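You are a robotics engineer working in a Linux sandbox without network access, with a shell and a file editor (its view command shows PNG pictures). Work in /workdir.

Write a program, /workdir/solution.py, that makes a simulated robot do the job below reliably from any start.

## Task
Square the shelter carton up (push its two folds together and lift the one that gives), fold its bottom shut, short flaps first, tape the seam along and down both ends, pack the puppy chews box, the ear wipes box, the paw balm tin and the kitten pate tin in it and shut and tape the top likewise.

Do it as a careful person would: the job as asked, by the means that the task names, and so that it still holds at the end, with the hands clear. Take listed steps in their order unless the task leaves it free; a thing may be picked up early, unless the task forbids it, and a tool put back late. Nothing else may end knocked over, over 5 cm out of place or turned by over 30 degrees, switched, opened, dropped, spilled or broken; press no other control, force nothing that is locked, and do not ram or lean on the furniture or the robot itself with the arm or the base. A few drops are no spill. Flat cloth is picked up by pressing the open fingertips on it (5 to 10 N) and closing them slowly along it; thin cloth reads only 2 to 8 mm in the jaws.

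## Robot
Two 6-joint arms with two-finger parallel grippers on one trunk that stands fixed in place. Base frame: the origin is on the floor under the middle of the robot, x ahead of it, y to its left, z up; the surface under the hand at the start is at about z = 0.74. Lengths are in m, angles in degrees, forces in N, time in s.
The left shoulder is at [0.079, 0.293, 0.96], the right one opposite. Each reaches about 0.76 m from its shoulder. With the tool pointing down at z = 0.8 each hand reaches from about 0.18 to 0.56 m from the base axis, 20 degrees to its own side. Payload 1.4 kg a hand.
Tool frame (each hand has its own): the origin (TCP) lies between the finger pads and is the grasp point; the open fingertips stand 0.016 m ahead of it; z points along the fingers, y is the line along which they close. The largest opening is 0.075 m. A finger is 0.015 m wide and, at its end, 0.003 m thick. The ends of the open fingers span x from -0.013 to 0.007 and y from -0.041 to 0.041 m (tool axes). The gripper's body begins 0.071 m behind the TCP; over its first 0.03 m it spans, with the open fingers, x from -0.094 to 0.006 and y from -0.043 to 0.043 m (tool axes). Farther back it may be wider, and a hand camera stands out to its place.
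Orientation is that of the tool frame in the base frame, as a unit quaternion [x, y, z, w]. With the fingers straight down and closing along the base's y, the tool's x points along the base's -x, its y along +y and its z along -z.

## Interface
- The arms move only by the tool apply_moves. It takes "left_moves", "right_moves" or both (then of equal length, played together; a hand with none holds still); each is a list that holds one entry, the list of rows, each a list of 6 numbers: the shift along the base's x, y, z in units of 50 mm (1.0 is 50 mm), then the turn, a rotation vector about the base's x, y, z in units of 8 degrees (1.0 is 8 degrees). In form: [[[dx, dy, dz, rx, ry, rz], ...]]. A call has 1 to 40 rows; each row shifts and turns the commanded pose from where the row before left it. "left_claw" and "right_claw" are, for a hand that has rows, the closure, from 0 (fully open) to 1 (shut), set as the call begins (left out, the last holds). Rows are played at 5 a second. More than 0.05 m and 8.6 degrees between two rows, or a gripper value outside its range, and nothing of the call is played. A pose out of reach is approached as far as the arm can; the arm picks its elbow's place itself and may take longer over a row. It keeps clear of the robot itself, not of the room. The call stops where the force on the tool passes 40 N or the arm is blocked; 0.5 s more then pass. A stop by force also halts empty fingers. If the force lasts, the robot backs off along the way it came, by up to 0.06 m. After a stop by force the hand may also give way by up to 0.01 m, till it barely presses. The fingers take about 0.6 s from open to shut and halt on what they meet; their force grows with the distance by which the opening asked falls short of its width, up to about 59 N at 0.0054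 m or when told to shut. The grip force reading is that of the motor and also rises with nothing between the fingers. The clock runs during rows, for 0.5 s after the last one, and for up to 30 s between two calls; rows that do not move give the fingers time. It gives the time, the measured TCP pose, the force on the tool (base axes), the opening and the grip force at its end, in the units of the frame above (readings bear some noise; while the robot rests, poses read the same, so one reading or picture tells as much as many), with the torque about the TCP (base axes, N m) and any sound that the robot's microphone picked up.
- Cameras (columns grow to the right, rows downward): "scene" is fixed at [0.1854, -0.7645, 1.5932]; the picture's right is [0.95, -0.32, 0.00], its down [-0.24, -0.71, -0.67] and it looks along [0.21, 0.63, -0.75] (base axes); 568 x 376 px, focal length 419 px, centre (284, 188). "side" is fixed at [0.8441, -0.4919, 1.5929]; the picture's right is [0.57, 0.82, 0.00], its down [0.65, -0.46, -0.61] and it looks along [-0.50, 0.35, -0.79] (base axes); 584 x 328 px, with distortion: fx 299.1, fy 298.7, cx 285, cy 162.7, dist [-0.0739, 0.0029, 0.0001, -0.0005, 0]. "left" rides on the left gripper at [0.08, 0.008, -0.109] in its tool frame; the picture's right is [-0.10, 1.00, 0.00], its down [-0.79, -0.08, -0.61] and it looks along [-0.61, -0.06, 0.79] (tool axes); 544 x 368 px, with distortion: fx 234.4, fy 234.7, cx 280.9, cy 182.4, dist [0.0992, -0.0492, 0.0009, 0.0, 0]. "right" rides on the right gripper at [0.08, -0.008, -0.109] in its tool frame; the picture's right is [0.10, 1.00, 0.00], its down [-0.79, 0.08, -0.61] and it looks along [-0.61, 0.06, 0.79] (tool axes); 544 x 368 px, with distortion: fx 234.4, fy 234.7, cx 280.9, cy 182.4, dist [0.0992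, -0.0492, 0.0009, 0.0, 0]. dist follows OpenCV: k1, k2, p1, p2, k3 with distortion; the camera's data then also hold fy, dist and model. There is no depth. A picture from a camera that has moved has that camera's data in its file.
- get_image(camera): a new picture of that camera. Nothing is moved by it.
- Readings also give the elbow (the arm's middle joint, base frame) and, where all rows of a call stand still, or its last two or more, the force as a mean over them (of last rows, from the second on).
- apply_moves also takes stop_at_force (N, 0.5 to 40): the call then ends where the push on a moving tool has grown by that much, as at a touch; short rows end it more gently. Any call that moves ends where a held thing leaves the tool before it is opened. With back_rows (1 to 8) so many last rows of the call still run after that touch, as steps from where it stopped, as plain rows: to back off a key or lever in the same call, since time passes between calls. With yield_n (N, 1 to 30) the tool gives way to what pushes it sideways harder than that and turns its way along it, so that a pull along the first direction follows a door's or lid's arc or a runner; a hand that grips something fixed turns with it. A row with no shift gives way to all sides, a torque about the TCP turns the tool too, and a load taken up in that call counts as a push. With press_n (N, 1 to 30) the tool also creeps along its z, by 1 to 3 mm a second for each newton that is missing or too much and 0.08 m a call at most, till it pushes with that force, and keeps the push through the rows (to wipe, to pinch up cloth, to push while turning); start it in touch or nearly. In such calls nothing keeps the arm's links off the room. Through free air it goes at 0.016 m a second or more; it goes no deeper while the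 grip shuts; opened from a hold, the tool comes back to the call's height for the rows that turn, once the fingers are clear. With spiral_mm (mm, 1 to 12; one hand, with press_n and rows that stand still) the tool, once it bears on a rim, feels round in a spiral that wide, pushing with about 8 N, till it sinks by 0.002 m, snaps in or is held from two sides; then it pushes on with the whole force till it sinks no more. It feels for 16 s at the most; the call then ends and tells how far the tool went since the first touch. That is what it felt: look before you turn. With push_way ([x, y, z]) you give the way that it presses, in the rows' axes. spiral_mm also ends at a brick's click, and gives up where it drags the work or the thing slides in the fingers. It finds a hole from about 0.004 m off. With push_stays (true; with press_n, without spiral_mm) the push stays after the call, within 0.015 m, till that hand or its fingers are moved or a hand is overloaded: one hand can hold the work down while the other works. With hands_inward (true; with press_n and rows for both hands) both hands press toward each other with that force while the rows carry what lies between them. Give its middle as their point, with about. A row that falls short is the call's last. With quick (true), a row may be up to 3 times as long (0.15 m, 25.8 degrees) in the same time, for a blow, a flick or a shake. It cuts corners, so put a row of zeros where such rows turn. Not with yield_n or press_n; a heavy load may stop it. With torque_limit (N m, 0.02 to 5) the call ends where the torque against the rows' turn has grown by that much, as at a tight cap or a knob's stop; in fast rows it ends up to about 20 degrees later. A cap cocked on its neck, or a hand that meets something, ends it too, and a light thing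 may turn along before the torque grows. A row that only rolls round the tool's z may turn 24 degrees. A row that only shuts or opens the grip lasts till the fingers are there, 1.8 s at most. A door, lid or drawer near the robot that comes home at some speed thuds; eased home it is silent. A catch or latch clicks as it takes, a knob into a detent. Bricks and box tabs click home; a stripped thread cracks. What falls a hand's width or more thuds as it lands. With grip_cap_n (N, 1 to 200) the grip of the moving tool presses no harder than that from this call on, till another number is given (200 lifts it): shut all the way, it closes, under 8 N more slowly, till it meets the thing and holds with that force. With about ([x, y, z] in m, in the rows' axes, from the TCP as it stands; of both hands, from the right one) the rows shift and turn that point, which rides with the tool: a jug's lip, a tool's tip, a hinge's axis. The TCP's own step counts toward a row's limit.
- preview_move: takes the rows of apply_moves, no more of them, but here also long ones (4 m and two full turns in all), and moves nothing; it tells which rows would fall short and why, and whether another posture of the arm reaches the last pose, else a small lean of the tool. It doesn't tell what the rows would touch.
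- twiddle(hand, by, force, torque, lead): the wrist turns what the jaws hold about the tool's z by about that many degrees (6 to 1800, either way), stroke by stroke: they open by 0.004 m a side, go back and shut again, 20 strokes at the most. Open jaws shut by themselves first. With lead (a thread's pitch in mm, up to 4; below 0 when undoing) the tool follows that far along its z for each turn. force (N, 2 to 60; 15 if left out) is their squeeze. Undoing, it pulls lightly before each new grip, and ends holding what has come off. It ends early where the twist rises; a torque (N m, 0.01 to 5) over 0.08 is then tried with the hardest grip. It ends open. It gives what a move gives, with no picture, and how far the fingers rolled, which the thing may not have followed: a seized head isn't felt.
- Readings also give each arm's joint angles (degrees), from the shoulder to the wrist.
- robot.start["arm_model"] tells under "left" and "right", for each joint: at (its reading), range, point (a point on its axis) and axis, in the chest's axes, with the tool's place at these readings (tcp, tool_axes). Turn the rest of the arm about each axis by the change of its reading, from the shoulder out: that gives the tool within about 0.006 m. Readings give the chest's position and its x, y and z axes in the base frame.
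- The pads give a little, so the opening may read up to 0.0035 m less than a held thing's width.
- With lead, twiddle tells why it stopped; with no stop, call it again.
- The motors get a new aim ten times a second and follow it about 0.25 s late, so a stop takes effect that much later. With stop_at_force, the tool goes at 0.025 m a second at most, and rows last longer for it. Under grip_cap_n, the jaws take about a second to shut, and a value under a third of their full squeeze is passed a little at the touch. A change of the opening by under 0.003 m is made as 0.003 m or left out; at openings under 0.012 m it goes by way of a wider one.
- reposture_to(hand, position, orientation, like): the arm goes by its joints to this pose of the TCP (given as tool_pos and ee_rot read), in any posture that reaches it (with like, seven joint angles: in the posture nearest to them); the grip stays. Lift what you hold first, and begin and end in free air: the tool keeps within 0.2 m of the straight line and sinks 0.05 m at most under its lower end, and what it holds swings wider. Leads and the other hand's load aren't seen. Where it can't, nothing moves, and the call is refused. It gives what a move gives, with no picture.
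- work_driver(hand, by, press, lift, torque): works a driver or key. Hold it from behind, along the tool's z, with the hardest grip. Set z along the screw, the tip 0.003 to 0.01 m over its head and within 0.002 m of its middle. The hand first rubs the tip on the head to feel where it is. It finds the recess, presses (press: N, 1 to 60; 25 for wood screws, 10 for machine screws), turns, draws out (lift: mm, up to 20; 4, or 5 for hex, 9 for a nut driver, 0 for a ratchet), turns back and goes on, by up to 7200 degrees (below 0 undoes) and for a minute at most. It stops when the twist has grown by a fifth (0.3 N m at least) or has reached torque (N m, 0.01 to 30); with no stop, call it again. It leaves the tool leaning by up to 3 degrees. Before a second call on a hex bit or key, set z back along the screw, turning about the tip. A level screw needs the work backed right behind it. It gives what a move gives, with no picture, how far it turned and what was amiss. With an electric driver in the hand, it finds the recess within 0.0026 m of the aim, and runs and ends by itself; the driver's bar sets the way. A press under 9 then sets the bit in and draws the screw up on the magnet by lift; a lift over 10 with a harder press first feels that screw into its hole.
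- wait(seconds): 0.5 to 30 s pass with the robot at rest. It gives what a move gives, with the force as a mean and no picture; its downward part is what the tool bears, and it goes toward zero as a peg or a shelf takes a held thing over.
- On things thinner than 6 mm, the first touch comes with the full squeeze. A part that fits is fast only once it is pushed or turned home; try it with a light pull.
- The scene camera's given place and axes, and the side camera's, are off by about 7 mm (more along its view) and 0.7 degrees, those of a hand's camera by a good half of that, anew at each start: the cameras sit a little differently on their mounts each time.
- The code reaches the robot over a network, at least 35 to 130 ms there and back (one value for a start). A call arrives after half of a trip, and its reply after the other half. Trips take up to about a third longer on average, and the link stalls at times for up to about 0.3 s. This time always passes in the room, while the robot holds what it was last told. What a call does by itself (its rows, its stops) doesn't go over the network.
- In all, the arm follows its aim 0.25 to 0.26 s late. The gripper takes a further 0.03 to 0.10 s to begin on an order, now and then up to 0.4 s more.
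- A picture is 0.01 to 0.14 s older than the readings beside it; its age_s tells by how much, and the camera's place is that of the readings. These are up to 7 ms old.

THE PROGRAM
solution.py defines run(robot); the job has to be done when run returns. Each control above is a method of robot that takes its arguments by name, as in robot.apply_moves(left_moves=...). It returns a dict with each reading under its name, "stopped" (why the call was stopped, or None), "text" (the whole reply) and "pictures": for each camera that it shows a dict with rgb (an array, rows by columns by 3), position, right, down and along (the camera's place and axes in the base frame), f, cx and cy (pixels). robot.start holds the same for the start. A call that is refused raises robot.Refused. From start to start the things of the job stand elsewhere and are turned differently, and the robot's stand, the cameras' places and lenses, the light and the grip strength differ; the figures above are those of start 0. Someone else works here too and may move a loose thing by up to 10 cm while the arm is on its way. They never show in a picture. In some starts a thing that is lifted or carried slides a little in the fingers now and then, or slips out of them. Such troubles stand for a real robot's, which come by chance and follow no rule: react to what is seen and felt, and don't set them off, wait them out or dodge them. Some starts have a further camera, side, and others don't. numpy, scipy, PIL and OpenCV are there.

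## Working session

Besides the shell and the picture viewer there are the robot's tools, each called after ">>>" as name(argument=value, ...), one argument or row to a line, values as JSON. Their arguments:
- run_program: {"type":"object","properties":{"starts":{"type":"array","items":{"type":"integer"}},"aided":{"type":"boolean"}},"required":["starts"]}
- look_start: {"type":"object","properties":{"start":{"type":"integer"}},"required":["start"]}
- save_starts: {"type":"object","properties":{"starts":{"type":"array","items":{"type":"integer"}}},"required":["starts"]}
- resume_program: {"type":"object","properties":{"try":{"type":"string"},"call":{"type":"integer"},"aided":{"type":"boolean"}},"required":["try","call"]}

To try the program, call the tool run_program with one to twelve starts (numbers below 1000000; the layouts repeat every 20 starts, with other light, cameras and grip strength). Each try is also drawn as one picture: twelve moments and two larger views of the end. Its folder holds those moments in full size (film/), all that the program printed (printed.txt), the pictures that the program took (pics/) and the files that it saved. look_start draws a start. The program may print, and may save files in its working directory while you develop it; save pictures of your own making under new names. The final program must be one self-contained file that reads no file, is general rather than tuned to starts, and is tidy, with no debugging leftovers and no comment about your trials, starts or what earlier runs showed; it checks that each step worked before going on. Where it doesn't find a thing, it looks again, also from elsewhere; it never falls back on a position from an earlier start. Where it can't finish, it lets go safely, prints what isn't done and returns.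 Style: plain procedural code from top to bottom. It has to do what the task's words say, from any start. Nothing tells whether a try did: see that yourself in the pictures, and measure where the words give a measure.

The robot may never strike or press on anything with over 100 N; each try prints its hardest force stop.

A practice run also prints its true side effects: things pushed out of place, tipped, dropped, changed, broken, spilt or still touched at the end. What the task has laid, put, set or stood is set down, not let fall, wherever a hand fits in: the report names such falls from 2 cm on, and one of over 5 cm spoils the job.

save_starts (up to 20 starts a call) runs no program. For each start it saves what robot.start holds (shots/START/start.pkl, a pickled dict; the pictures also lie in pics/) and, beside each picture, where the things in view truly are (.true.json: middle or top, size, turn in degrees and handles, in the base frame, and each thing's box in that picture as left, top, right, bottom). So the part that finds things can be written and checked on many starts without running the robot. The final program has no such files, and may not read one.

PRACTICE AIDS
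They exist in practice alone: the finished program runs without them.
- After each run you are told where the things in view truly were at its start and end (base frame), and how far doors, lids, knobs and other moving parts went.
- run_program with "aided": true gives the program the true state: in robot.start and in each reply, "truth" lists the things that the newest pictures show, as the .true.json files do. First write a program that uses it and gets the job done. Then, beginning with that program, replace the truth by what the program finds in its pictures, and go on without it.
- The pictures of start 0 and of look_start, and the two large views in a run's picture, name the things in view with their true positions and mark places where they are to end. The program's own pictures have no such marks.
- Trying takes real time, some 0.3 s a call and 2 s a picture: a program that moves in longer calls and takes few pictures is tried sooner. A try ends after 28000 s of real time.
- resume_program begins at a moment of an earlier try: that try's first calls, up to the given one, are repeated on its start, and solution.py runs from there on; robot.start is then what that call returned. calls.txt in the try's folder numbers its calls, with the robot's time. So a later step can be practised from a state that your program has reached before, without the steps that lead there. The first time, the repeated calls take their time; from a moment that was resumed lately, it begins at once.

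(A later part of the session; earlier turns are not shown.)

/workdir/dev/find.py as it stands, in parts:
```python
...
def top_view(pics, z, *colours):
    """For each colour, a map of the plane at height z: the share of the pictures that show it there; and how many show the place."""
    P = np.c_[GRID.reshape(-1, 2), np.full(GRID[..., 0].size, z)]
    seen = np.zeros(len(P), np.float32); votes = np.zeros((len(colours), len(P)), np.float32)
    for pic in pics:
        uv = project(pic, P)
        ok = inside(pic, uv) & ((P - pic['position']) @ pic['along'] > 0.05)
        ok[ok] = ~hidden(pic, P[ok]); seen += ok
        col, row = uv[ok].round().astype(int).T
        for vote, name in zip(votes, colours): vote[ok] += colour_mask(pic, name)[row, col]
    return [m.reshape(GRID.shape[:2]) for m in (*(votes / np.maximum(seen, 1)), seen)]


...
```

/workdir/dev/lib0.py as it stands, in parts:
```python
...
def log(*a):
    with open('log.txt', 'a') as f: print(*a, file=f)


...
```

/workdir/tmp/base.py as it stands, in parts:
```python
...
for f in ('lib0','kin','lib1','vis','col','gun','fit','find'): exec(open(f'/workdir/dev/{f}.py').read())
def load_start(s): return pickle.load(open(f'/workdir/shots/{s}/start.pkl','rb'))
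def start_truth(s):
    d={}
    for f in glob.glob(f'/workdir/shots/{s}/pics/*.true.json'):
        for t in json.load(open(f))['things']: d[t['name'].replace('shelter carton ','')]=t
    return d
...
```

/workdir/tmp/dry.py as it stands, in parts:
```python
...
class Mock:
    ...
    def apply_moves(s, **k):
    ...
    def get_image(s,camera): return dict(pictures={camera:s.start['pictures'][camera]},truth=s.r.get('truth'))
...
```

```bash
mkdir -p /workdir/src && cd /workdir && cat > src/a_base.py <<'EOF'
"""Sets the shelter carton up, tapes its bottom, packs the four goods and tapes its top.

Lengths are in metres, angles in degrees. The arms are calibrated against their cameras first; from
then on all poses are true poses in the base frame, and only move() and tool() deal with the readings.
"""
import functools
import itertools
import math

import cv2
import numpy as np
from scipy.spatial.transform import Rotation

X, Y, Z = np.eye(3)
SIDE = {'left': 1.0, 'right': -1.0}
OTHER = {'left': 'right', 'right': 'left'}
TABLE = 0.74
STATE = {}


class Failed(Exception):
    """A step could not be done."""


# ---------------------------------------------------------------- geometry

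def vec(*values):
    return np.array(values, float)


def unit(v):
    return v / np.linalg.norm(v, axis=-1, keepdims=True)


def sin(angle):
    return math.sin(math.radians(angle))


def cos(angle):
    return math.cos(math.radians(angle))


def tan(angle):
    return math.tan(math.radians(angle))


def atan(y, x):
    return math.degrees(math.atan2(y, x))


def wrap(angle, period=360):
    return (angle + period / 2) % period - period / 2


def turn(rotation):
    """The matrix of a rotation vector."""
    return cv2.Rodrigues(np.radians(rotation))[0]


def turn_between(start, end):
    return np.degrees(Rotation.from_matrix(end @ start.T).as_rotvec())


def frame(z, x):
    """Axes whose z is the given one and whose x lies nearest to the given one."""
    z = unit(z)
    x = unit(x - z * (x @ z))
    return np.column_stack([x, np.cross(z, x), z])


def nudged(p, R, change):
    """A pose shifted and turned in its own axes."""
    return p + R @ change[:3], R @ turn(change[3:])


def solve(misfit, x, spread, rounds, trust=1.0):
    """Robust least squares for unknowns that are expected within spread of zero."""
    for _ in range(rounds):
        r = misfit(x)
        J = np.stack([(misfit(x + 1e-3 * d) - r) / 1e-3 for d in np.diag(spread)], 1)
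        weight = trust / (1 + r * r)
        x = x - spread * np.linalg.solve((J.T * weight) @ J + np.eye(len(x)), J.T @ (weight * r) + x / spread)
    return x


# ---------------------------------------------------------------- arm model

Q_LOW = vec(-148, -88, 25, -88, 2, -118)
Q_HIGH = vec(173, 118, 175, 88, 178, 118)
UPPER, FORE, FORE_UP, WRIST, HAND, CRANK, FINGER = 0.264, 0.245, 0.06, 0.0739, 0.1664, 0.044, 0.016
SAG = vec(0, 0, 0, 0.45, 0.45, 0.45)
GIVE = vec(0.174, 0.174, 0.143, 4.18, 4.24, 5.21) + SAG


def chain(hand, q):
    """The tool's place and axes at these joint angles, with a point on each joint's axis and that axis."""
    s = SIDE[hand]
    root = vec(0.06, 0.3 * s, 0.96)
    R1 = turn(-s * q[0] * Z)
    R2 = R1 @ turn(q[1] * Y)
    R3 = R2 @ turn(q[2] * Y)
    R4 = R3 @ turn(q[3] * Y)
    R = R4 @ turn(-s * (q[4] - 90) * X) @ turn(-s * q[5] * Z)
    shoulder = root + 0.02 * R1[:, 0]
    elbow = shoulder + UPPER * R2[:, 2]
    wrist = elbow + R3 @ [-FORE_UP, 0, FORE]
    knuckle = wrist + WRIST * R4[:, 2]
    points = np.array([root, shoulder, elbow, wrist, knuckle, knuckle])
    axes = np.array([-s * Z, R1[:, 1], R1[:, 1], R1[:, 1], -s * R4[:, 0], -s * R[:, 2]])
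    return knuckle + R @ [CRANK, 0, HAND], R, points, axes


def joints_for(hand, p, R):
    """The joint angles of a tool pose; beyond the arm's length the elbow comes out below its limit."""
    s = SIDE[hand]
    w = p - R @ [CRANK, 0, HAND] - [0.06, 0.3 * s, 0.96]
    swing = atan(w[1], w[0])
    R = turn(-swing * Z) @ R
    pitch = (atan(R[0, 2], R[2, 2]) + 30) % 360 - 30
    R = turn(-pitch * Y) @ R
    side = atan(-R[1, 2], R[2, 2])
    R = turn(-side * X) @ R
    out, up = math.hypot(w[0], w[1]) - 0.02 - WRIST * sin(pitch), w[2] - WRIST * cos(pitch)
    fore = math.hypot(FORE, FORE_UP)
    stretch = (out * out + up * up - UPPER ** 2 - fore ** 2) / (2 * UPPER * fore)
    bend = math.degrees(math.acos(max(-1.0, min(1.0, stretch))))
    lift = atan(out, up) - atan(fore * sin(bend), UPPER + fore * cos(bend))
    elbow = bend + atan(FORE_UP, FORE)
    return vec(-s * swing, lift, elbow, pitch - lift - elbow, 90 - s * side, -s * atan(R[1, 0], R[0, 0]))


def joint_torques(links, forces):
    """The torques that forces, each given with its point, put on the joints."""
    return sum((links[3] * np.cross(point - links[2], force)).sum(1) for force, point in forces)


def droop(hand, q):
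    """How far the wrist's joints sag under the gripper's weight, unseen by the readings."""
    links = chain(hand, q)
    motor = links[2][4] + 0.05 * SIDE[hand] * links[3][4]
    body = links[0] + links[1] @ [-0.04, 0, -0.1]
    return SAG * joint_torques(links, [(-4.6 * Z, motor), (-3.9 * Z, links[2][4]), (-6.9 * Z, body)]) * [1, 1, 1, 1, 1, 0]


def read_pose(hand, reading):
    return np.array(reading[hand + '_tool_pos']), Rotation.from_quat(reading[hand + '_ee_rot']).as_matrix()


def motor_angles(hand, p, R):
    """The joint readings at which the tool truly has this pose."""
    arm = STATE['arms'][hand]
    q = joints_for(hand, p - arm['shift'], R)
    return q - arm['offsets'] - droop(hand, q)


def true_pose(hand, q):
    """The true pose of the tool at these joint readings."""
    arm = STATE['arms'][hand]
    q = q + arm['offsets']
    p, R = chain(hand, q + droop(hand, q))[:2]
    return p + arm['shift'], R


def tool(hand):
    return true_pose(hand, joints_for(hand, *read_pose(hand, STATE['reading'])))


def fingertip(hand):
    p, R = tool(hand)
    return p + FINGER * R[:, 2]


def opening(hand):
    return STATE['reading'][hand + '_gripper_width']


def margin(q):
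    """Degrees left to the nearest joint limit."""
    return min((q - Q_LOW).min(), (Q_HIGH - q).min())


def loaded(hand, p, R, forces):
    """The pose to aim at so that the soft arm stands at p, R while it exerts forces, each at its point."""
    shift = STATE['arms'][hand]['shift']
    q = joints_for(hand, p - shift, R)
    if q[2] < Q_LOW[2]:
        return p, R
    p, R = chain(hand, q + GIVE * joint_torques(chain(hand, q), forces))[:2]
    return p + shift, R


def touch(hand, point, R, force=0 * Z):
    """The pose to aim at so that the fingertips press at point with this force."""
    return loaded(hand, point - FINGER * R[:, 2], R, [(force, point)])


# ---------------------------------------------------------------- free space

def balls_along(a, b, radius_a, radius_b, count):
    return np.linspace([*a, radius_a], [*b, radius_b], count)


@functools.lru_cache(None)
def hand_balls(width):
    """Balls (x, y, z, radius) that cover the gripper and its camera, in the tool's frame."""
    parts = [balls_along((-0.044, 0, -0.12), (-0.044, 0, -0.166), 0.031, 0.031, 3),
             balls_along((0, 0, -0.125), (0.06, 0, -0.12), 0.008, 0.008, 4), [(0.085, 0, -0.118, 0.02)]]
    for s in (-1, 1):
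        end, root = s * (width / 2 + 0.002), s * min(width / 2 + 0.02, 0.05)
        parts += [balls_along((0.001, end, 0.004), (-0.003, root, -0.066), 0.005, 0.009, 6),
                  balls_along((-0.014, end, 0.004), (-0.08, root, -0.066), 0.005, 0.009, 7),
                  balls_along((-0.009, s * 0.028, -0.086), (-0.079, s * 0.028, -0.086), 0.018, 0.018, 4)]
    return np.vstack(parts)


def placed(balls, p, R):
    return np.column_stack([balls[:, :3] @ R.T + p, balls[:, 3]])


def arm_balls(hand, p, R, width):
    """Balls that cover the whole arm at this tool pose."""
    _, _, (_, shoulder, elbow, wrist, knuckle, _), axes = chain(hand, joints_for(hand, p, R))
    fore = wrist - elbow
    bend = elbow + 0.095 * fore + 0.222 * np.cross(fore, axes[2])
    motor = 0.068 * SIDE[hand] * axes[4]
    return np.vstack([placed(hand_balls(round(width, 2)), p, R),
                      balls_along(shoulder, elbow, 0.04, 0.045, 6)[1:], balls_along(bend, wrist, 0.042, 0.038, 7),
                      balls_along(knuckle + motor / 2, knuckle + motor, 0.036, 0.036, 2)])


def boxes(*items):
    """Boxes, each given by its middle, its axes as rows and its half sizes, gathered into three arrays."""
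    return [np.array(part, float) for part in zip(*items)]


def box_gaps(balls, shape):
    """The gap between the balls and each of the boxes."""
    d = np.abs(np.einsum('bkj,nbj->nbk', shape[1], balls[:, None, :3] - shape[0])) - shape[2]
    return (np.linalg.norm(np.maximum(d, 0), axis=2) + np.minimum(d.max(2), 0) - balls[:, None, 3]).min(0)


def ball_gap(a, b):
    return (np.linalg.norm(a[:, None, :3] - b[:, :3], axis=2) - a[:, None, 3] - b[:, 3]).min()


TRUNK = [((0.045, 0, 0.868), np.eye(3), (0.115, 0.45, 0.025)), ((-0.045, 0, 1.3), np.eye(3), (0.04, 0.04, 0.42))]
EOF
cat > src/b_move.py <<'EOF'


# ---------------------------------------------------------------- moving

REST = vec(-55, 0, 85, 70, 90, 0)


def move(ways, step=0.03, swing=7.0, pause=0, claw=None, **options):
    """Leads the hands through their lists of poses, in step with each other; tells whether they got through."""
    aims = {hand: [STATE['aim'][hand]] for hand in ways}
    for hand, way in ways.items():
        for pose in way:
            q = motor_angles(hand, *pose)
            if margin(q) < 0.5:
                raise Failed(f'the {hand} hand cannot reach its next pose')
            aims[hand].append(chain(hand, q)[:2])
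    legs = {hand: [np.r_[b[0] - a[0], turn_between(a[1], b[1])] for a, b in zip(way, way[1:])]
            for hand, way in aims.items()}
    rows = {hand: [] for hand in ways}
    for together in zip(*legs.values()):
        count = 1 + int(max(max(np.linalg.norm(leg[:3]) / step, np.linalg.norm(leg[3:]) / swing) for leg in together))
        for hand, leg in zip(legs, together):
            rows[hand] += [(leg / count / [0.05, 0.05, 0.05, 8, 8, 8]).tolist()] * count
    for hand in ways:
        rows[hand] += [[0.0] * 6] * pause
        if claw is not None:
            options[hand + '_claw'] = claw
    for first in range(0, max(map(len, rows.values())), 40):
        reading = STATE['robot'].apply_moves(**options, **{f'{hand}_moves': [rows[hand][first:first + 40]] for hand in ways})
        STATE['reading'] = reading
        if reading['stopped'] or any('out of reach' in key for key in reading):
            STATE['aim'].update({hand: read_pose(hand, reading) for hand in ways})
            return False
    STATE['aim'].update({hand: way[-1] for hand, way in aims.items()})
    return True


def grip(hand, claw, pause=3, **options):
    move({hand: []}, pause=pause, claw=claw, **options)


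def body(hand, p, R):
    """Balls that cover the arm and what it holds."""
    return np.vstack([arm_balls(hand, p, R, opening(hand)), placed(STATE['held'][hand], p, R)])


def route(hand, goal):
    """A free way by the joints from the hand's present aim to a pose."""
    start, end = joints_for(hand, *STATE['aim'][hand]), motor_angles(hand, *goal)
    other, shape = body(OTHER[hand], *tool(OTHER[hand])), boxes(*obstacles())

    def gaps(q):
        balls = body(hand, *true_pose(hand, q))
        return np.r_[box_gaps(balls, shape), ball_gap(balls, other)]

    def line(corners, pace):
        return np.vstack([np.linspace(a, b, int(np.abs(b - a).max() / pace) + 2)[1:] for a, b in zip(corners, corners[1:])])

    ends = np.minimum(gaps(start), gaps(end))
    dice = np.random.default_rng(0)
    for attempt in range(1500):
        need = np.minimum(ends - 0.004, 0.035 if attempt < 500 else 0.015)
        shares = np.sort(dice.random((min(attempt, 1 + attempt // 300 % 2), 6)), 0)
        corners = start + (end - start) * shares + dice.normal(0, 6 + attempt % 300 / 12, shares.shape)
        corners = [start, *np.clip(corners, Q_LOW + 8, Q_HIGH - 8), end]
        if all((gaps(q) >= need).all() for q in itertools.chain(corners[1:-1], line(corners, 4))):
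            return [true_pose(hand, q) for q in line(corners, 11)]
    raise Failed(f'the {hand} hand finds no free way')


def travel(hand, goal, claw=None):
    """Takes a hand through free air to a pose."""
    for _ in range(2):
        if move({hand: route(hand, goal)}, step=0.045, swing=8.4, claw=claw):
            return
        p, R = tool(hand)
        move({hand: [(p + 0.02 * (X + Z), R)]})
    raise Failed(f'the {hand} hand was stopped on its way')


def rest(hand):
    travel(hand, true_pose(hand, REST))


def ease(hand, poses, width=0.0, things=()):
    """How well a hand can take all these poses: 1 or more with room to spare, below 0 not at all."""
    trunk, others = boxes(*TRUNK), boxes(*STATE['room'], *things)
    worst = np.inf
    for p, R in poses:
        worst = min(worst, margin(motor_angles(hand, p, R)) / 8)
        if worst < 0:
            break
        balls = arm_balls(hand, p, R, width)
        stem = balls[np.linalg.norm(balls[:, :3] - p, axis=1) > 0.04 + width / 4]
        worst = min(worst, box_gaps(balls, trunk).min() / 0.025, box_gaps(stem, others).min() / 0.008)
    return worst


def choose(options, score, what):
    """The first of the options that scores 1, else the best that is possible at all."""
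    best, best_score = None, 0.1
    for option in options:
        value = score(option)
        if value >= 1:
            return option
        if value > best_score:
            best, best_score = option, value
    if best is None:
        raise Failed(f'no posture to {what}')
    return best
EOF
cat > src/c_see.py <<'EOF'


# ---------------------------------------------------------------- pictures

CELL = 0.005
GRID = np.stack(np.meshgrid(np.arange(0.0, 0.8, CELL), np.arange(-0.8, 0.6, CELL), indexing='ij'), -1)


def prepared(name, raw):
    """A picture with its colour channels, its camera's true pose and the arms' places at that moment."""
    pic = dict(raw, name=name)
    logs = np.log(cv2.GaussianBlur(raw['rgb'].astype(np.float32), (0, 0), 0.6) + 3)
    warm, pic['light'] = logs[..., 0] - logs[..., 2], logs.mean(2)
    counts, edges = np.histogram(warm[pic['light'] > 4.2], np.arange(-0.2, 0.34, 0.01))
    pic['warm'] = warm - np.float32(edges[np.convolve(counts, np.ones(5), 'same').argmax()] + 0.005)
    pic['green'] = logs[..., 1] - (logs[..., 0] + logs[..., 2]) / 2
    pic['told'] = np.array(raw['position']), np.column_stack([raw['right'], raw['down'], raw['along']])
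    pic['joints'] = {hand: joints_for(hand, *read_pose(hand, STATE['reading'])) for hand in SIDE}
    pic['widths'] = {hand: opening(hand) for hand in SIDE}
    pic['held'] = dict(STATE['held'])
    return located(pic)


def located(pic):
    """The picture with the camera and the arms where the present calibration puts them."""
    name, (place, axes) = pic['name'], pic['told']
    tools = {hand: true_pose(hand, pic['joints'][hand]) for hand in SIDE}
    if name in SIDE:
        p, R = chain(name, pic['joints'][name])[:2]
        place, axes = tools[name][0] + tools[name][1] @ R.T @ (place - p), tools[name][1] @ R.T @ axes
    balls = [part for hand in SIDE
             for part in (arm_balls(hand, *tools[hand], pic['widths'][hand]), placed(pic['held'][hand], *tools[hand]))]
    return dict(pic, eye=nudged(place, axes, STATE['mounts'][name]), balls=np.vstack(balls))


def photograph(*names):
    return [prepared(name, STATE['robot'].get_image(camera=name)['pictures'][name]) for name in names]


def fixed_cameras():
    return [name for name in STATE['mounts'] if name not in SIDE]


def project(pic, points):
    """The pixels at which points show."""
    d = (points - pic['eye'][0]) @ pic['eye'][1]
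    depth = np.maximum(d[..., 2], 1e-3)
    x, y = d[..., 0] / depth, d[..., 1] / depth
    k1, k2, p1, p2, k3 = pic.get('dist', np.zeros(5))
    r2 = np.minimum(x * x + y * y, 2.4)
    gain = 1 + k1 * r2 + k2 * r2 ** 2 + k3 * r2 ** 3 + 2 * (p1 * np.clip(y, -2, 2) + p2 * np.clip(x, -2, 2))
    return np.stack([pic['cx'] + pic['f'] * (x * gain + p2 * r2), pic['cy'] + pic.get('fy', pic['f']) * (y * gain + p1 * r2)], -1)


def rays(pic, pixels):
    """The directions of the lines of sight through pixels."""
    lens = np.array([[pic['f'], 0, pic['cx']], [0, pic.get('fy', pic['f']), pic['cy']], [0, 0, 1]])
    flat = cv2.undistortPointsIter(np.asarray(pixels, float).reshape(-1, 1, 2), lens,
                                   np.asarray(pic.get('dist', np.zeros(5)), float), None, None, (3, 30, 1e-7))[:, 0]
    return unit(np.column_stack([flat, np.ones(len(flat))])) @ pic['eye'][1].T


def in_view(pic, points):
    pixels = project(pic, points)
    within = (pixels >= 2).all(-1) & (pixels < np.array(pic['rgb'].shape[1::-1]) - 3).all(-1)
    return within & ((points - pic['eye'][0]) @ pic['eye'][1][:, 2] > 0.04)


def box_hits(origin, directions, shape):
    """How far along each ray the nearest of the boxes is met; infinite where none is."""
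    o = np.einsum('bkj,bj->bk', shape[1], origin - shape[0])
    d = np.einsum('bkj,nj->nbk', shape[1], directions) + 1e-12
    low, high = (-shape[2] - o) / d, (shape[2] - o) / d
    near, far = np.minimum(low, high).max(2), np.maximum(low, high).min(2)
    return np.where((near < far) & (near > 0), near, np.inf).min(1)


def robot_before(pic, directions, lengths):
    """Which lines of sight meet the robot within these lengths."""
    offsets, radii = pic['balls'][:, :3] - pic['eye'][0], pic['balls'][:, 3]
    apart = np.linalg.norm(offsets, axis=1) > radii + 0.03
    offsets, radii = offsets[apart], radii[apart] + 0.006
    along = directions @ offsets.T
    meets = ((offsets ** 2).sum(1) - along ** 2 < radii ** 2) & (along > 0) & (along < lengths[:, None])
    return meets.any(1) | (box_hits(pic['eye'][0], directions, boxes(*TRUNK)) < lengths)


def visible(pic, points):
    """Which points lie in the picture and are not hidden by the robot."""
    seen = in_view(pic, points)
    sight = points[seen] - pic['eye'][0]
    seen[seen] = ~robot_before(pic, unit(sight), np.linalg.norm(sight, axis=1))
    return seen


def sample(image, pixels):
    pixels = np.asarray(pixels, np.float32).reshape(len(pixels), -1, 2)
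    return cv2.remap(image, pixels[..., 0], pixels[..., 1], cv2.INTER_LINEAR, borderMode=cv2.BORDER_REPLICATE)


def colour_mask(pic, colour):
    warm, green = pic['warm'], pic['green']
    if colour == 'card':
        return (np.abs(warm - 0.53) < 0.1) & (green > 0.02) & (green < 0.14)
    if colour == 'table':
        return (np.abs(warm) < 0.13) & (green > 0.025) & (green < 0.14) & (pic['light'] > 3.9)
    if colour == 'red':
        return (warm > 0.6) & (green < -0.22 * warm)
    if colour == 'amber':
        return (warm > 0.8) & (green > 0.12 * warm)
    if colour == 'orange':
        return (warm > 0.72) & (np.abs(green) < 0.12 * warm)
    if colour == 'purple':
        return (green < -0.18) & (warm < 0.3 * green) & (warm > 1.6 * green)
    if colour == 'green':
        return (green > 0.24) & (warm < 0.3 * green) & (warm > -0.8 * green)
    return (warm < -0.4) & (np.abs(green) < -0.2 * warm)


def top_view(pics, height, *colours):
    """Maps of a level plane: for each colour the share of the pictures that show it there, then how many see the place."""
    points = np.column_stack([GRID.reshape(-1, 2), np.full(GRID[..., 0].size, TABLE + height)])
    seen, votes = np.zeros(len(points), np.float32), np.zeros((len(colours), len(points)), np.float32)
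    for pic in pics:
        shown = visible(pic, points)
        seen += shown
        columns, rows = project(pic, points[shown]).round().astype(int).T
        for vote, colour in zip(votes, colours):
            vote[shown] += colour_mask(pic, colour)[rows, columns]
    return [plan.reshape(GRID.shape[:2]) for plan in (*(votes / np.maximum(seen, 1)), seen)]


def viewing(eye, target, up):
    """The tool pose at which the hand's camera stands at eye and sees target clear of the fingers."""
    R = frame(target - eye, up) @ turn(20 * Y)
    return eye - R @ [0.08, 0, -0.109], R


# ---------------------------------------------------------------- carton model

HALF_LENGTH, HALF_WIDTH, HALF_HEIGHT, FLAP, CARD = 0.11, 0.075, 0.0505, 0.076, 0.0035
FRONT, BACK, LEFT, RIGHT = range(4)


def panels(carton):
    """The walls and flaps as boxes. The carton's x runs along the seam, y to its top, z to its back wall."""
    shear = carton['shear']
    slant, outward = vec(cos(shear), 0, sin(shear)), vec(sin(shear), 0, -cos(shear))
    walls = [(-HALF_WIDTH * slant, X, -Z, HALF_LENGTH, HALF_HEIGHT, 0.0013),
             (HALF_WIDTH * slant, X, Z, HALF_LENGTH, HALF_HEIGHT, 0.0013),
             (-HALF_LENGTH * X, slant, -outward, HALF_WIDTH, HALF_HEIGHT - CARD, 0.004),
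             (HALF_LENGTH * X, slant, outward, HALF_WIDTH, HALF_HEIGHT - CARD, 0.004)]
    parts = []
    for (middle, run, out, length, height, inset), bottom, top in zip(walls, carton['bottom'], carton['top']):
        parts.append((middle + CARD / 2 * out, (run, Y, out), (length + 0.001, height, CARD / 2)))
        for up, fold in ((-Y, bottom), (Y, top)):
            along, face = cos(fold) * up - sin(fold) * out, cos(fold) * out + sin(fold) * up
            parts.append((middle + height * up + FLAP / 2 * along + CARD / 2 * face, (run, along, face),
                          (length - inset, FLAP / 2, CARD / 2)))
    middles, axes, halves = boxes(*parts)
    return [middles @ carton['axes'].T + carton['middle'], axes @ carton['axes'].T, halves]


def rim_marks():
    """Marks on the rims of the panels: the panel, the place in its half sizes and the axis that the rim runs along."""
    marks = []
    for panel, side, face in itertools.product(range(12), (-1, 1), (-1, 1)):
        marks += [(panel, s, side, face, 0) for s in np.linspace(-0.9, 0.9, 24 if panel < 6 else 16)]
        marks += [(panel, side, s, face, 1) for s in np.linspace(-0.9, 0.9, 9)]
    return np.array(marks)


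MARKS = rim_marks()


def mark_points(shape, marks):
    panel = marks[:, 0].astype(int)
    return shape[0][panel] + np.einsum('nk,nkj->nj', marks[:, 1:4] * shape[2][panel], shape[1][panel])


def outline(pic, shape):
    """The marks that lie on the carton's outline in this picture, with their pixels and outward normals."""
    marks = MARKS[visible(pic, mark_points(shape, MARKS))]
    points, panel = mark_points(shape, marks), marks[:, 0].astype(int)
    pixels = project(pic, points)
    if not len(marks):
        return marks, pixels, pixels
    run = project(pic, points + 0.001 * shape[1][panel, marks[:, 4].astype(int)]) - pixels
    normals = unit(run[:, ::-1] * [1, -1] + 1e-9)
    normals *= np.sign(((pixels - project(pic, 0.99 * points + 0.01 * shape[0][panel])) * normals).sum(1))[:, None]
    free = np.ones(len(marks), bool)
    for beyond in (0.2, 2.0, 4.0):
        free &= np.isinf(box_hits(pic['eye'][0], rays(pic, pixels + beyond * normals), shape))
    return marks[free], pixels[free], normals[free]


def match_outline(pic, shape, reach):
    """Like outline, but with the pixels, within reach, at which the card's colour really ends."""
    marks, pixels, normals = outline(pic, shape)
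    if not len(marks):
        return marks, pixels, normals
    steps = np.arange(-reach - 3, reach + 3.1, 0.5)
    warm = sample(pic['warm'], pixels[:, None] + steps[:, None] * normals[:, None]) - 0.53
    inner, here, after, outer = warm[:, :-12], warm[:, 6:-6], warm[:, 7:-5], warm[:, 12:]
    level = (inner + outer) / 2
    crosses = (here >= level) & (after < level) & (np.abs(inner) < 0.15) & (outer < -0.3)
    places = steps[6:-6] + 0.5 * (here - level) / np.maximum(here - after, 1e-6)
    nearest = np.where(crosses, np.abs(places), np.inf).argmin(1)
    found = crosses.any(1)
    return marks[found], (pixels + places[np.arange(len(marks)), nearest, None] * normals)[found], normals[found]


def outline_misfit(pic, shape, match):
    marks, pixels, normals = match
    return ((project(pic, mark_points(shape, marks)) - pixels) * normals).sum(1)


def shifted(carton, change):
    """The carton shifted on the table and turned about its middle."""
    return dict(carton, middle=carton['middle'] + [change[0], change[1], 0], axes=turn(change[2] * Z) @ carton['axes'])
EOF
cat > src/d_survey.py <<'EOF'


# ---------------------------------------------------------------- first look and calibration

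def best_place(evidence, half, yaws, rim=0.025):
    """Where a rectangle covers most of the evidence and its rim least: the score, the middle and the yaw."""
    size = int((np.hypot(*half) + 1.5 * rim) / CELL) + 1
    cells = np.stack(np.meshgrid(*[np.arange(-size, size + 1) * CELL] * 2, indexing='ij'), -1)
    best = (-np.inf,)
    for yaw in yaws:
        beyond = (np.abs(cells @ turn(yaw * Z)[:2, :2]) - half).max(-1)
        kernel = ((beyond < 0) * 1.0 - ((beyond >= 0) & (beyond < rim))) / (beyond < 0).sum()
        score = cv2.filter2D(evidence.astype(np.float32), -1, kernel.astype(np.float32), borderType=cv2.BORDER_CONSTANT)
        cell = np.unravel_index(score.argmax(), score.shape)
        if score[cell] > best[0]:
            best = (float(score[cell]), GRID[cell], float(yaw))
    return best


def find_flat_carton(pics):
    card, seen = top_view(pics, 0.008, 'card')
    _, middle, yaw = best_place((card - 0.3) * (seen > 0), (HALF_LENGTH + HALF_WIDTH, HALF_HEIGHT + FLAP), range(-150, -29, 3))
    return dict(middle=vec(*middle, TABLE + CARD + HALF_WIDTH * sin(2)), axes=turn(yaw * Z), shear=2.0,
                bottom=np.zeros(4), top=np.zeros(4))


def find_table(pics, near):
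    """Finds the table's front edge before a point and notes the table and the boards on it as obstacles."""
    table, card, seen = top_view(pics, 0.0, 'table', 'card')
    distance = np.linalg.norm(GRID - near[:2], axis=2)
    used = (seen > 0) & (distance < 0.75) & (GRID[..., 1] > near[1] - 0.25)
    on_table = np.clip(table + card * (distance < 0.2), 0, 1)[used] - 0.4
    candidates = []
    for yaw in range(-55, 56):
        strip = ((GRID[used] - near[:2]) @ [cos(yaw), sin(yaw)] + 0.3) / CELL
        profile = np.bincount(np.clip(strip, 0, 60).astype(int), on_table, 61)[1:60]
        contrast = np.convolve(profile, np.r_[np.ones(10), -np.ones(10)], 'valid')
        candidates.append((contrast.max(), yaw, (contrast.argmax() + 11) * CELL - 0.3))
    _, yaw, offset = max(candidates)
    axes = turn(yaw * Z).T
    edge = vec(near[0], near[1], TABLE) + offset * axes[0]
    STATE['edge'], STATE['inward'] = edge, axes[0]
    STATE['room'] = [(edge + 0.5 * axes[0] - 0.04 * Z, axes, (0.5, 1.5, 0.04)), (edge + 0.47 * axes[0], axes, (0.1, 1.5, 0.28))]


def survey_poses(hand, target, count):
    """Poses from which the hand's camera sees target, with postures as unlike each other as can be."""
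    dice = np.random.default_rng(1)
    other, shape = body(OTHER[hand], *tool(OTHER[hand])), boxes(*obstacles())
    postures = []
    for _ in range(4000):
        way = unit(dice.normal(size=3))
        if way[2] > 0.55:
            pose = viewing(target + way * dice.uniform(0.26, 0.4), target, dice.normal(size=3))
            q = motor_angles(hand, *pose)
            if margin(q) > 12 and abs(q[0] - 25) < 50:
                balls = arm_balls(hand, *pose, 0.0)
                if min(box_gaps(balls, shape).min(), ball_gap(balls, other)) > 0.045 and balls[:, 2].min() > TABLE + 0.12:
                    postures.append(q)
    if len(postures) < count:
        raise Failed(f'the {hand} hand finds no room to look around')
    postures = np.array(postures)
    chosen = [postures[0]]
    while len(chosen) < count:
        unlike = np.min([np.linalg.norm((postures - q) / postures.std(0), axis=1) for q in chosen], 0)
        chosen.append(postures[unlike.argmax()])
    return [true_pose(hand, q) for q in sorted(chosen, key=lambda q: q[5])]


def features(pic):
    """Lines of sight, in the camera's axes, and descriptions of the landmarks that a picture shows."""
    keys, descriptions = cv2.SIFT_create(contrastThreshold=0.02).detectAndCompute(cv2.cvtColor(pic['rgb'], cv2.COLOR_RGB2GRAY), None)
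    sight = rays(pic, np.array([key.pt for key in keys]) - 0.25)
    clear = ~robot_before(pic, sight, np.full(len(sight), 2.0))
    return sight[clear] @ pic['eye'][1], np.sqrt(descriptions[clear] / descriptions[clear].sum(1, keepdims=True))


def shared_landmarks(pics):
    """Landmarks that two pictures show: the numbers of both pictures and both lines of sight."""
    found, rows = [features(pic) for pic in pics], []
    for i, j in itertools.combinations(range(len(pics)), 2):
        unlike = np.sqrt(np.maximum(2 - 2 * found[i][1] @ found[j][1].T, 0))
        best, second = np.argsort(unlike, 1)[:, :2].T
        own = np.arange(len(best))
        sure = own[(unlike[own, best] < 0.75 * unlike[own, second]) & (unlike.argmin(0)[best] == own)]
        rows += [(i, j, *found[i][0][k], *found[j][0][best[k]]) for k in sure[::1 + len(sure) // 60]]
    return np.array(rows)


def landmark_misfit(eyes, landmarks):
    """By how many pixels the two lines of sight to each landmark miss each other."""
    places, axes = (np.array(part) for part in zip(*eyes))
    i, j = landmarks[:, :2].astype(int).T
    first, second = np.einsum('nab,nb->na', axes[i], landmarks[:, 2:5]), np.einsum('nab,nb->na', axes[j], landmarks[:, 5:])
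    normal_i, normal_j = np.cross(places[j] - places[i], first), np.cross(places[j] - places[i], second)
    return 234 * (normal_i * second).sum(1) / np.sqrt((normal_i ** 2 + normal_j ** 2).sum(1) + 1e-8)


def calibrate(pics):
    """Fits the arms' joint offsets and the cameras' mounts to the landmarks and the flat carton in the pictures."""
    arm_spread = np.r_[[0.5] * 3, [3.0] * 3, [0.003] * 3, 0.003, 0.005, 0.008, [0.4] * 3]
    eye_spreads = [np.repeat((0.0006, 0.1) if pic['name'] in SIDE else (0.008, 0.7), 3) for pic in pics]
    spread = np.concatenate([arm_spread, arm_spread, (0.03, 0.03, 5), *eye_spreads])
    homes = {hand: joints_for(hand, *read_pose(hand, STATE['robot'].start)) for hand in SIDE}
    sags = {hand: droop(hand, q) for hand, q in homes.items()}
    rides = {}
    for k, pic in enumerate(pics):
        if pic['name'] in SIDE:
            q = pic['joints'][pic['name']]
            p, R = chain(pic['name'], q)[:2]
            rides[k] = (q + droop(pic['name'], q), R.T @ (pic['told'][0] - p), R.T @ pic['told'][1])

    def arms_of(x):
        """The readings are nearly right at the start pose, so the shift takes back what the offsets do there."""
        return {hand: dict(offsets=part[:6], mount=part[9:],
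                           shift=part[6:9] + chain(hand, homes[hand])[0] - chain(hand, homes[hand] + sags[hand] + part[:6])[0])
                for hand, part in zip(SIDE, (x[:15], x[15:30]))}

    def seen_with(x):
        arms, out = arms_of(x), []
        for k, pic in enumerate(pics):
            eye = pic['told']
            if k in rides:
                arm, (q, place, axes) = arms[pic['name']], rides[k]
                p, R = chain(pic['name'], q + arm['offsets'])[:2]
                eye = nudged(p + arm['shift'] + R @ place, R @ axes, arm['mount'])
            out.append(dict(pic, eye=nudged(*eye, x[33 + 6 * k:39 + 6 * k])))
        return out

    def misfit(x):
        views, shape = seen_with(x), panels(shifted(carton, x[30:33]))
        rims = [outline_misfit(pic, shape, match) / 2 for pic, match in zip(views, matches)]
        return np.concatenate([landmark_misfit([pic['eye'] for pic in views], landmarks), *rims]) / blur

    landmarks, carton, matches, x = shared_landmarks(pics), STATE['carton'], [], np.zeros(len(spread))
    for blur in (12, 6, 3, 1.5):
        x = solve(misfit, x, spread, 2, trust=0.1)
    carton = find_flat_carton(seen_with(x))
    for blur, reach in ((2, 14), (1.5, 10), (1, 7), (0.7, 5), (0.5, 4)):
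        matches = [match_outline(pic, panels(shifted(carton, x[30:33])), reach) for pic in seen_with(x)]
        x = solve(misfit, x, spread, 2, trust=0.3)
    STATE['arms'], STATE['carton'] = arms_of(x), shifted(carton, x[30:33])
    STATE['mounts'].update({pic['name']: x[33 + 6 * k:39 + 6 * k] for k, pic in enumerate(pics)})
    STATE['mounts'].update({hand: arm['mount'] for hand, arm in STATE['arms'].items()})
    return np.mean(np.abs(misfit(x)) < 2)
EOF
cat > tmp/new.py <<'EOF'
import pickle, json, glob, sys, os, time
for f in sorted(glob.glob('/workdir/src/*.py')): exec(open(f).read())
np.set_printoptions(precision=4, suppress=True, linewidth=200)
fm=lambda v: ','.join(f'{x:.0f}' if abs(x) > 0.5 else '0' for x in np.ravel(v))
def load_start(s): return pickle.load(open(f'/workdir/shots/{s}/start.pkl','rb'))
def start_truth(s):
    d={}
    for f in glob.glob(f'/workdir/shots/{s}/pics/*.true.json'):
        for t in json.load(open(f))['things']: d[t['name'].replace('shelter carton ','')]=t
    return d
class Fake: pass
def fresh(st):
    r=Fake(); r.start=st; STATE.clear()
    STATE.update(robot=r,reading=st,arms={h:dict(offsets=np.zeros(6),shift=np.zeros(3)) for h in SIDE},mounts={n:np.zeros(6) for n in st['pictures']},held={h:np.zeros((0,4)) for h in SIDE},aim={h:read_pose(h,st) for h in SIDE},goods={})
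def old_shot(f):
    f=f.rsplit('.',1)[0]; d=pickle.load(open(f+'.pkl','rb')); p=d['pic']; p['rgb']=cv2.imread(f+'.png')[...,::-1].copy(); STATE['reading']=d['last']; return prepared(f.split('_')[-1],p)
EOF
cat > tmp/t.py <<'EOF'
exec(open('/workdir/tmp/new.py').read())
for d in sorted(glob.glob('runs/050*'))[int(sys.argv[1])::2]:
    st=load_start(int(d.split('start')[1])); ref=None
    for name,sel in (('all',slice(0,14)),('even',slice(0,14,2)),('odd',slice(1,14,2)),('third',slice(0,14,3))):
        fresh(st); first=[prepared(n,p) for n,p in st['pictures'].items()]; STATE['carton']=find_flat_carton(first)
        pics=[old_shot(f) for f in sorted(glob.glob(d+'/s*.png'))]
        pics=[p for p in first if p['name'] in SIDE]+[p for p in pics if p['name'] not in SIDE]+[p for h in SIDE for p in [a for a in pics if a['name']==h][sel]]
        t=time.time(); q=calibrate(pics); c=STATE['carton']
        if ref is None:
            qs={h:[motor_angles(h,c['middle']+vec(0,SIDE[h]*y,z),frame(-Z+vec(a,-SIDE[h]*b,0),-X)@turn(r*Z)) for y,z,a,b,r in ((.18,0,0,.7,0),(.11,.08,.5,.8,0),(.11,.13,-.4,.8,0),(.05,.2,.1,.5,60),(.3,.02,0,0,-60))] for h in SIDE}
        T=np.array([(true_pose(h,q)[0]+.016*true_pose(h,q)[1][:,2]-c['middle'])@c['axes'] for h in SIDE for q in qs[h]])
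        if ref is None: ref=T
        print(d[9:],name,f'{time.time()-t:.0f}s {q:.2f}',fm(c['middle']*1000),'err',np.linalg.norm(T-ref,axis=1).round(4)*1000,'z',((T-ref)[[0,5],2]*1000).round(1),*[fm(STATE['mounts'][h][:3]*1000) for h in SIDE],flush=True)
EOF
export OMP_NUM_THREADS=1 OPENBLAS_NUM_THREADS=1; (python3 tmp/t.py 0 > tmp/o0 2>&1 & python3 tmp/t.py 1 > tmp/o1 2>&1; wait); cat tmp/o0 tmp/o1; python3 -c "
import pickle
d=pickle.load(open('tmp/lay.pkl','rb')); print([d[i]['c'].round(3) for i in (11,6,3)])"
```

```text
start11 all 32s 0.71 420,-217,746 err [0. 0. 0. 0. 0. 0. 0. 0. 0. 0.] z [0. 0.] 2,1,-2 3,6,6
start11 even 11s 0.73 420,-218,746 err [1.2 1.2 1.5 1.6 1.1 0.7 0.8 0.6 0.6 0.7] z [1.  0.7] 2,1,-1 3,6,7
start11 odd 11s 0.75 420,-217,746 err [1.4 1.2 1.6 1.5 1.4 0.8 0.8 0.6 0.5 0.7] z [-1.4 -0.6] 2,1,-3 3,6,6
start11 third 8s 0.74 420,-218,746 err [1.  1.  1.2 1.1 0.8 0.8 0.7 0.4 0.4 0.8] z [0.3 0.1] 2,1,-2 3,6,6
start6 all 33s 0.73 296,-189,746 err [0. 0. 0. 0. 0. 0. 0. 0. 0. 0.] z [0. 0.] -1,4,-3 4,5,-8
start6 even 11s 0.75 296,-189,746 err [1.  1.  0.9 0.9 1.1 1.7 2.  1.7 2.  2. ] z [-0.9  1.5] -1,5,-4 4,3,-6
start6 odd 12s 0.75 296,-189,746 err [1.7 1.6 1.4 1.3 1.7 0.6 0.8 0.4 0.7 0.6] z [ 1.4 -0.5] 0,3,-2 4,5,-8
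start6 third 8s 0.77 297,-190,746 err [2.6 2.6 3.1 3.1 1.8 1.6 1.5 1.6 1.7 1.7] z [1.9 1.5] -1,2,-1 4,5,-7
start3 all 32s 0.75 396,-247,746 err [0. 0. 0. 0. 0. 0. 0. 0. 0. 0.] z [0. 0.] 1,1,-7 2,-1,0
start3 even 10s 0.77 396,-246,746 err [1.2 1.2 1.1 0.9 1.1 0.9 0.9 0.8 0.9 0.9] z [-0.3  0.3] 1,1,-8 1,-1,1
start3 odd 11s 0.76 396,-247,746 err [0.9 0.8 1.1 0.9 0.7 1.2 0.8 0.9 0.6 1.3] z [ 0.8 -0.1] 1,1,-7 2,-1,-1
start3 third 7s 0.80 396,-247,746 err [1.4 1.5 1.3 1.3 1.4 1.  1.1 1.  1.2 1. ] z [-1.1 -0.9] 1,1,-9 2,0,-1
[array([ 0.422, -0.218,  0.746]), array([ 0.298, -0.187,  0.746]), array([ 0.395, -0.242,  0.746])]
```

```bash
cd /workdir
python3 - <<'EOF'
import cv2,numpy as np
ims=[cv2.imread(f'/workdir/shots/{s}/pics/000_{c}.png') for s,c in ((0,'left'),(15,'left'),(1,'scene'),(15,'scene'))]
ims=[cv2.resize(i,(544,368)) for i in ims]
cv2.imwrite('/workdir/tmp/a.png',np.vstack([np.hstack(ims[:2]),np.hstack(ims[2:])]))
EOF
python3 - <<'EOF'
import pickle,numpy as np
d=pickle.load(open('/workdir/tmp/lay.pkl','rb'))
for i,e in d.items():
    print(i,'c',(e['c'][:2]*1000).round().astype(int),round(e['yaw']+90),'edge',round(e['edge']*1000),'hub',(e['hub']*1000).round().astype(int),round(e['gy']),*[f"{n.split()[1][0]}({t['centre'][0]*1000:.0f},{t['centre'][1]*1000:.0f})" for n,t in e['items'].items()],'T',e['tubes'][0][:2] if e['tubes'] else '')
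EOF
```

```text
0 c [ 345 -199] -23 edge 190 hub [ 430 -490] 10 c(456,196) w(305,231) b(321,87) p(426,65) T [0.403, 0.371]
1 c [ 307 -186] -35 edge 239 hub [ 195 -510] -18 c(606,-95) w(547,20) b(468,97) p(505,-274) T 
2 c [ 348 -260] -19 edge 179 hub [ 380 -530] 5 c(380,32) w(297,158) b(252,57) p(497,43) T 
3 c [ 395 -242] -4 edge 228 hub [ 450 -540] 9 c(404,138) w(523,-12) b(520,178) p(309,133) T [0.336, 0.308]
4 c [ 414 -291] -13 edge 263 hub [ 455 -565] -6 c(358,-20) w(491,192) b(407,88) p(484,15) T [0.391, 0.292]
5 c [ 385 -251] -5 edge 215 hub [ 415 -560] -8 c(329,32) w(450,142) b(562,3) p(532,102) T [0.337, 0.3]
6 c [ 298 -187] -3 edge 146 hub [ 370 -420] 8 c(237,51) w(400,222) b(203,237) p(334,127) T [0.355, 0.356]
7 c [ 508 -213] -6 edge 385 hub [ 580 -475] 0 c(479,75) w(486,164) b(602,156) p(584,40) T [0.49, 0.347]
8 c [ 334 -217] 1 edge 141 hub [ 375 -470] 25 c(199,58) w(359,176) b(311,51) p(407,45) T [0.322, 0.353]
9 c [ 480 -136] -18 edge 306 hub [ 570 -445] 9 c(471,225) w(618,245) b(383,169) p(621,147) T [0.381, 0.375]
10 c [ 396 -231] 9 edge 229 hub [ 460 -480] 19 c(389,61) w(523,121) b(397,189) p(554,-3) T [0.32, 0.322]
11 c [ 422 -218] -1 edge 272 hub [ 490 -470] 8 c(387,40) w(555,145) b(421,171) p(517,38) T 
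12 c [ 472 -224] -8 edge 339 hub [ 555 -505] -3 c(399,21) w(539,104) b(563,212) p(629,2) T [0.462, 0.337]
13 c [ 410 -211] 4 edge 214 hub [ 505 -510] 9 c(353,31) w(434,219) b(369,136) p(464,130) T [0.278, 0.326]
14 c [ 410 -179] 10 edge 265 hub [ 565 -405] 18 c(446,90) w(577,186) b(317,159) p(437,245) T [0.326, 0.371]
15 c [ 412 -222] 2 edge 220 hub [ 435 -465] 20 c(287,169) w(516,163) b(499,43) p(392,21) T [0.302, 0.325]
16 c [ 446 -198] 19 edge 261 hub [ 540 -455] 7 c(363,118) w(416,223) b(503,268) p(550,102) T [0.337, 0.371]
17 c [ 478 -126] 5 edge 272 hub [ 570 -425] 10 c(444,123) w(480,302) b(608,119) p(347,239) T [0.337, 0.409]
18 c [ 427 -233] -36 edge 268 hub [ 500 -535] 6 c(490,182) w(340,42) b(506,22) p(339,143) T [0.355, 0.317]
19 c [ 341 -292] 8 edge 175 hub [ 415 -515] -4 c(287,20) w(409,184) b(391,96) p(466,-4) T [0.256, 0.29]
```

View /workdir/tmp/a.png

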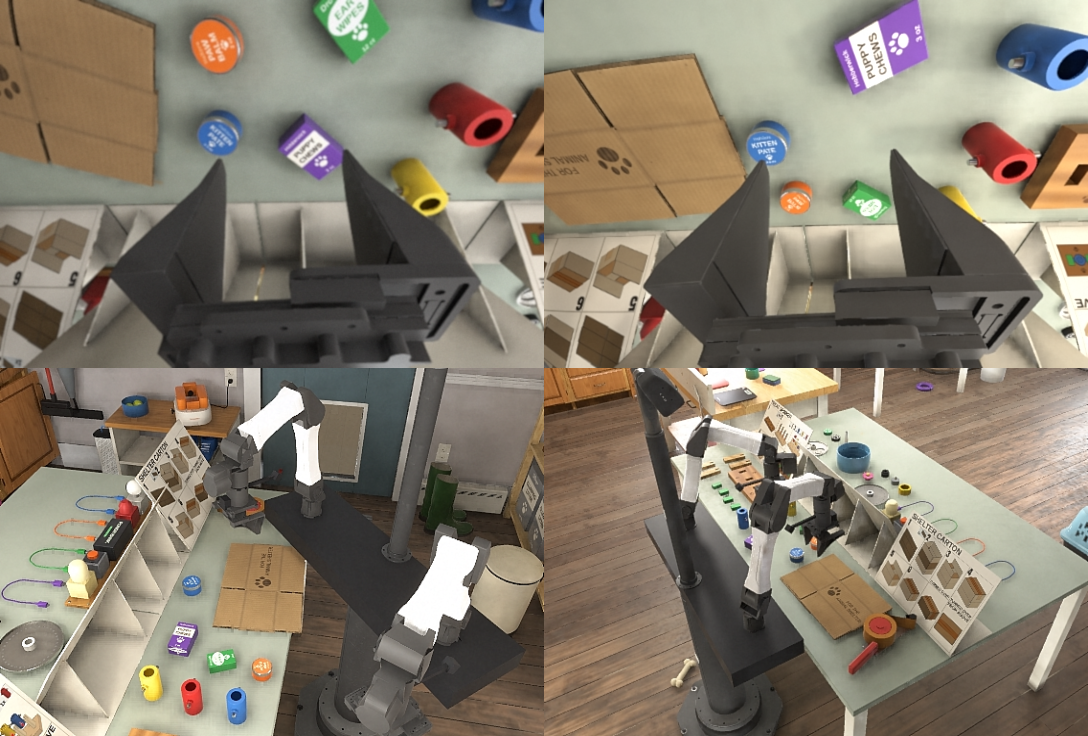

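```bash
cd /workdir && cat > tmp/t.py <<'EOF'
exec(open('/workdir/tmp/new.py').read())
out=[]; keep={}
for d in sorted(glob.glob('runs/050*')):
    s=int(d.split('start')[1]); st=load_start(s)
    fresh(st); first=[prepared(n,p) for n,p in st['pictures'].items()]; STATE['carton']=find_flat_carton(first); find_table(first,STATE['carton']['middle'])
    fs=sorted(glob.glob(d+'/s*.png')); allp=[old_shot(f) for f in fs]; tr={}
    for f in fs: tr.update({t['name']:t for t in pickle.load(open(f[:-3]+'pkl','rb'))['truth']})
    pics=[p for p in first if p['name'] in SIDE]+[p for p in allp if p['name'] not in SIDE]+[p for h in SIDE for p in [a for a in allp if a['name']==h][0:14:2]]
    calibrate(pics); pics=[located(p) for p in pics]; keep[s]=(pics,{k:v for k,v in STATE.items() if k!='robot'},tr)
    g=tr['red tape gun']; print(g); G=vec(*g['centre'])
    ok=[p for p in pics if visible(p,np.array([G,G+.1*X,G-.13*X])).all()]; ok.sort(key=lambda p: np.linalg.norm(p['eye'][0]-G)/p['f'])
    for p in ok[:2]:
        c=project(p,G); out.append(cv2.resize(cv2.getRectSubPix(p['rgb'],(220,220),tuple(c))[...,::-1],None,fx=1.6,fy=1.6,interpolation=cv2.INTER_CUBIC))
pickle.dump(keep,open('tmp/keep.pkl','wb'))
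cv2.imwrite('tmp/a.png',np.vstack([np.hstack(out[:3]),np.hstack(out[3:])]))
EOF
export OMP_NUM_THREADS=1 OPENBLAS_NUM_THREADS=1; python3 tmp/t.py
```

```text
{'name': 'red tape gun', 'centre': [0.448, -0.489, 0.769], 'size': [0.307, 0.125, 0.058], 'yaw': 11.0, 'tilt': 0, 'foot_top_z': [0.74, 0.798], 'handles': [[0.359, -0.524, 0.769]]}
{'name': 'red tape gun', 'centre': [0.398, -0.57, 0.769], 'size': [0.307, 0.125, 0.058], 'yaw': 1.0, 'tilt': 0, 'foot_top_z': [0.74, 0.798], 'handles': [[0.305, -0.59, 0.769]]}
{'name': 'red tape gun', 'centre': [0.32, -0.439, 0.769], 'size': [0.307, 0.125, 0.058], 'yaw': 6.0, 'tilt': 0, 'foot_top_z': [0.74, 0.798], 'handles': [[0.228, -0.466, 0.769]]}
```

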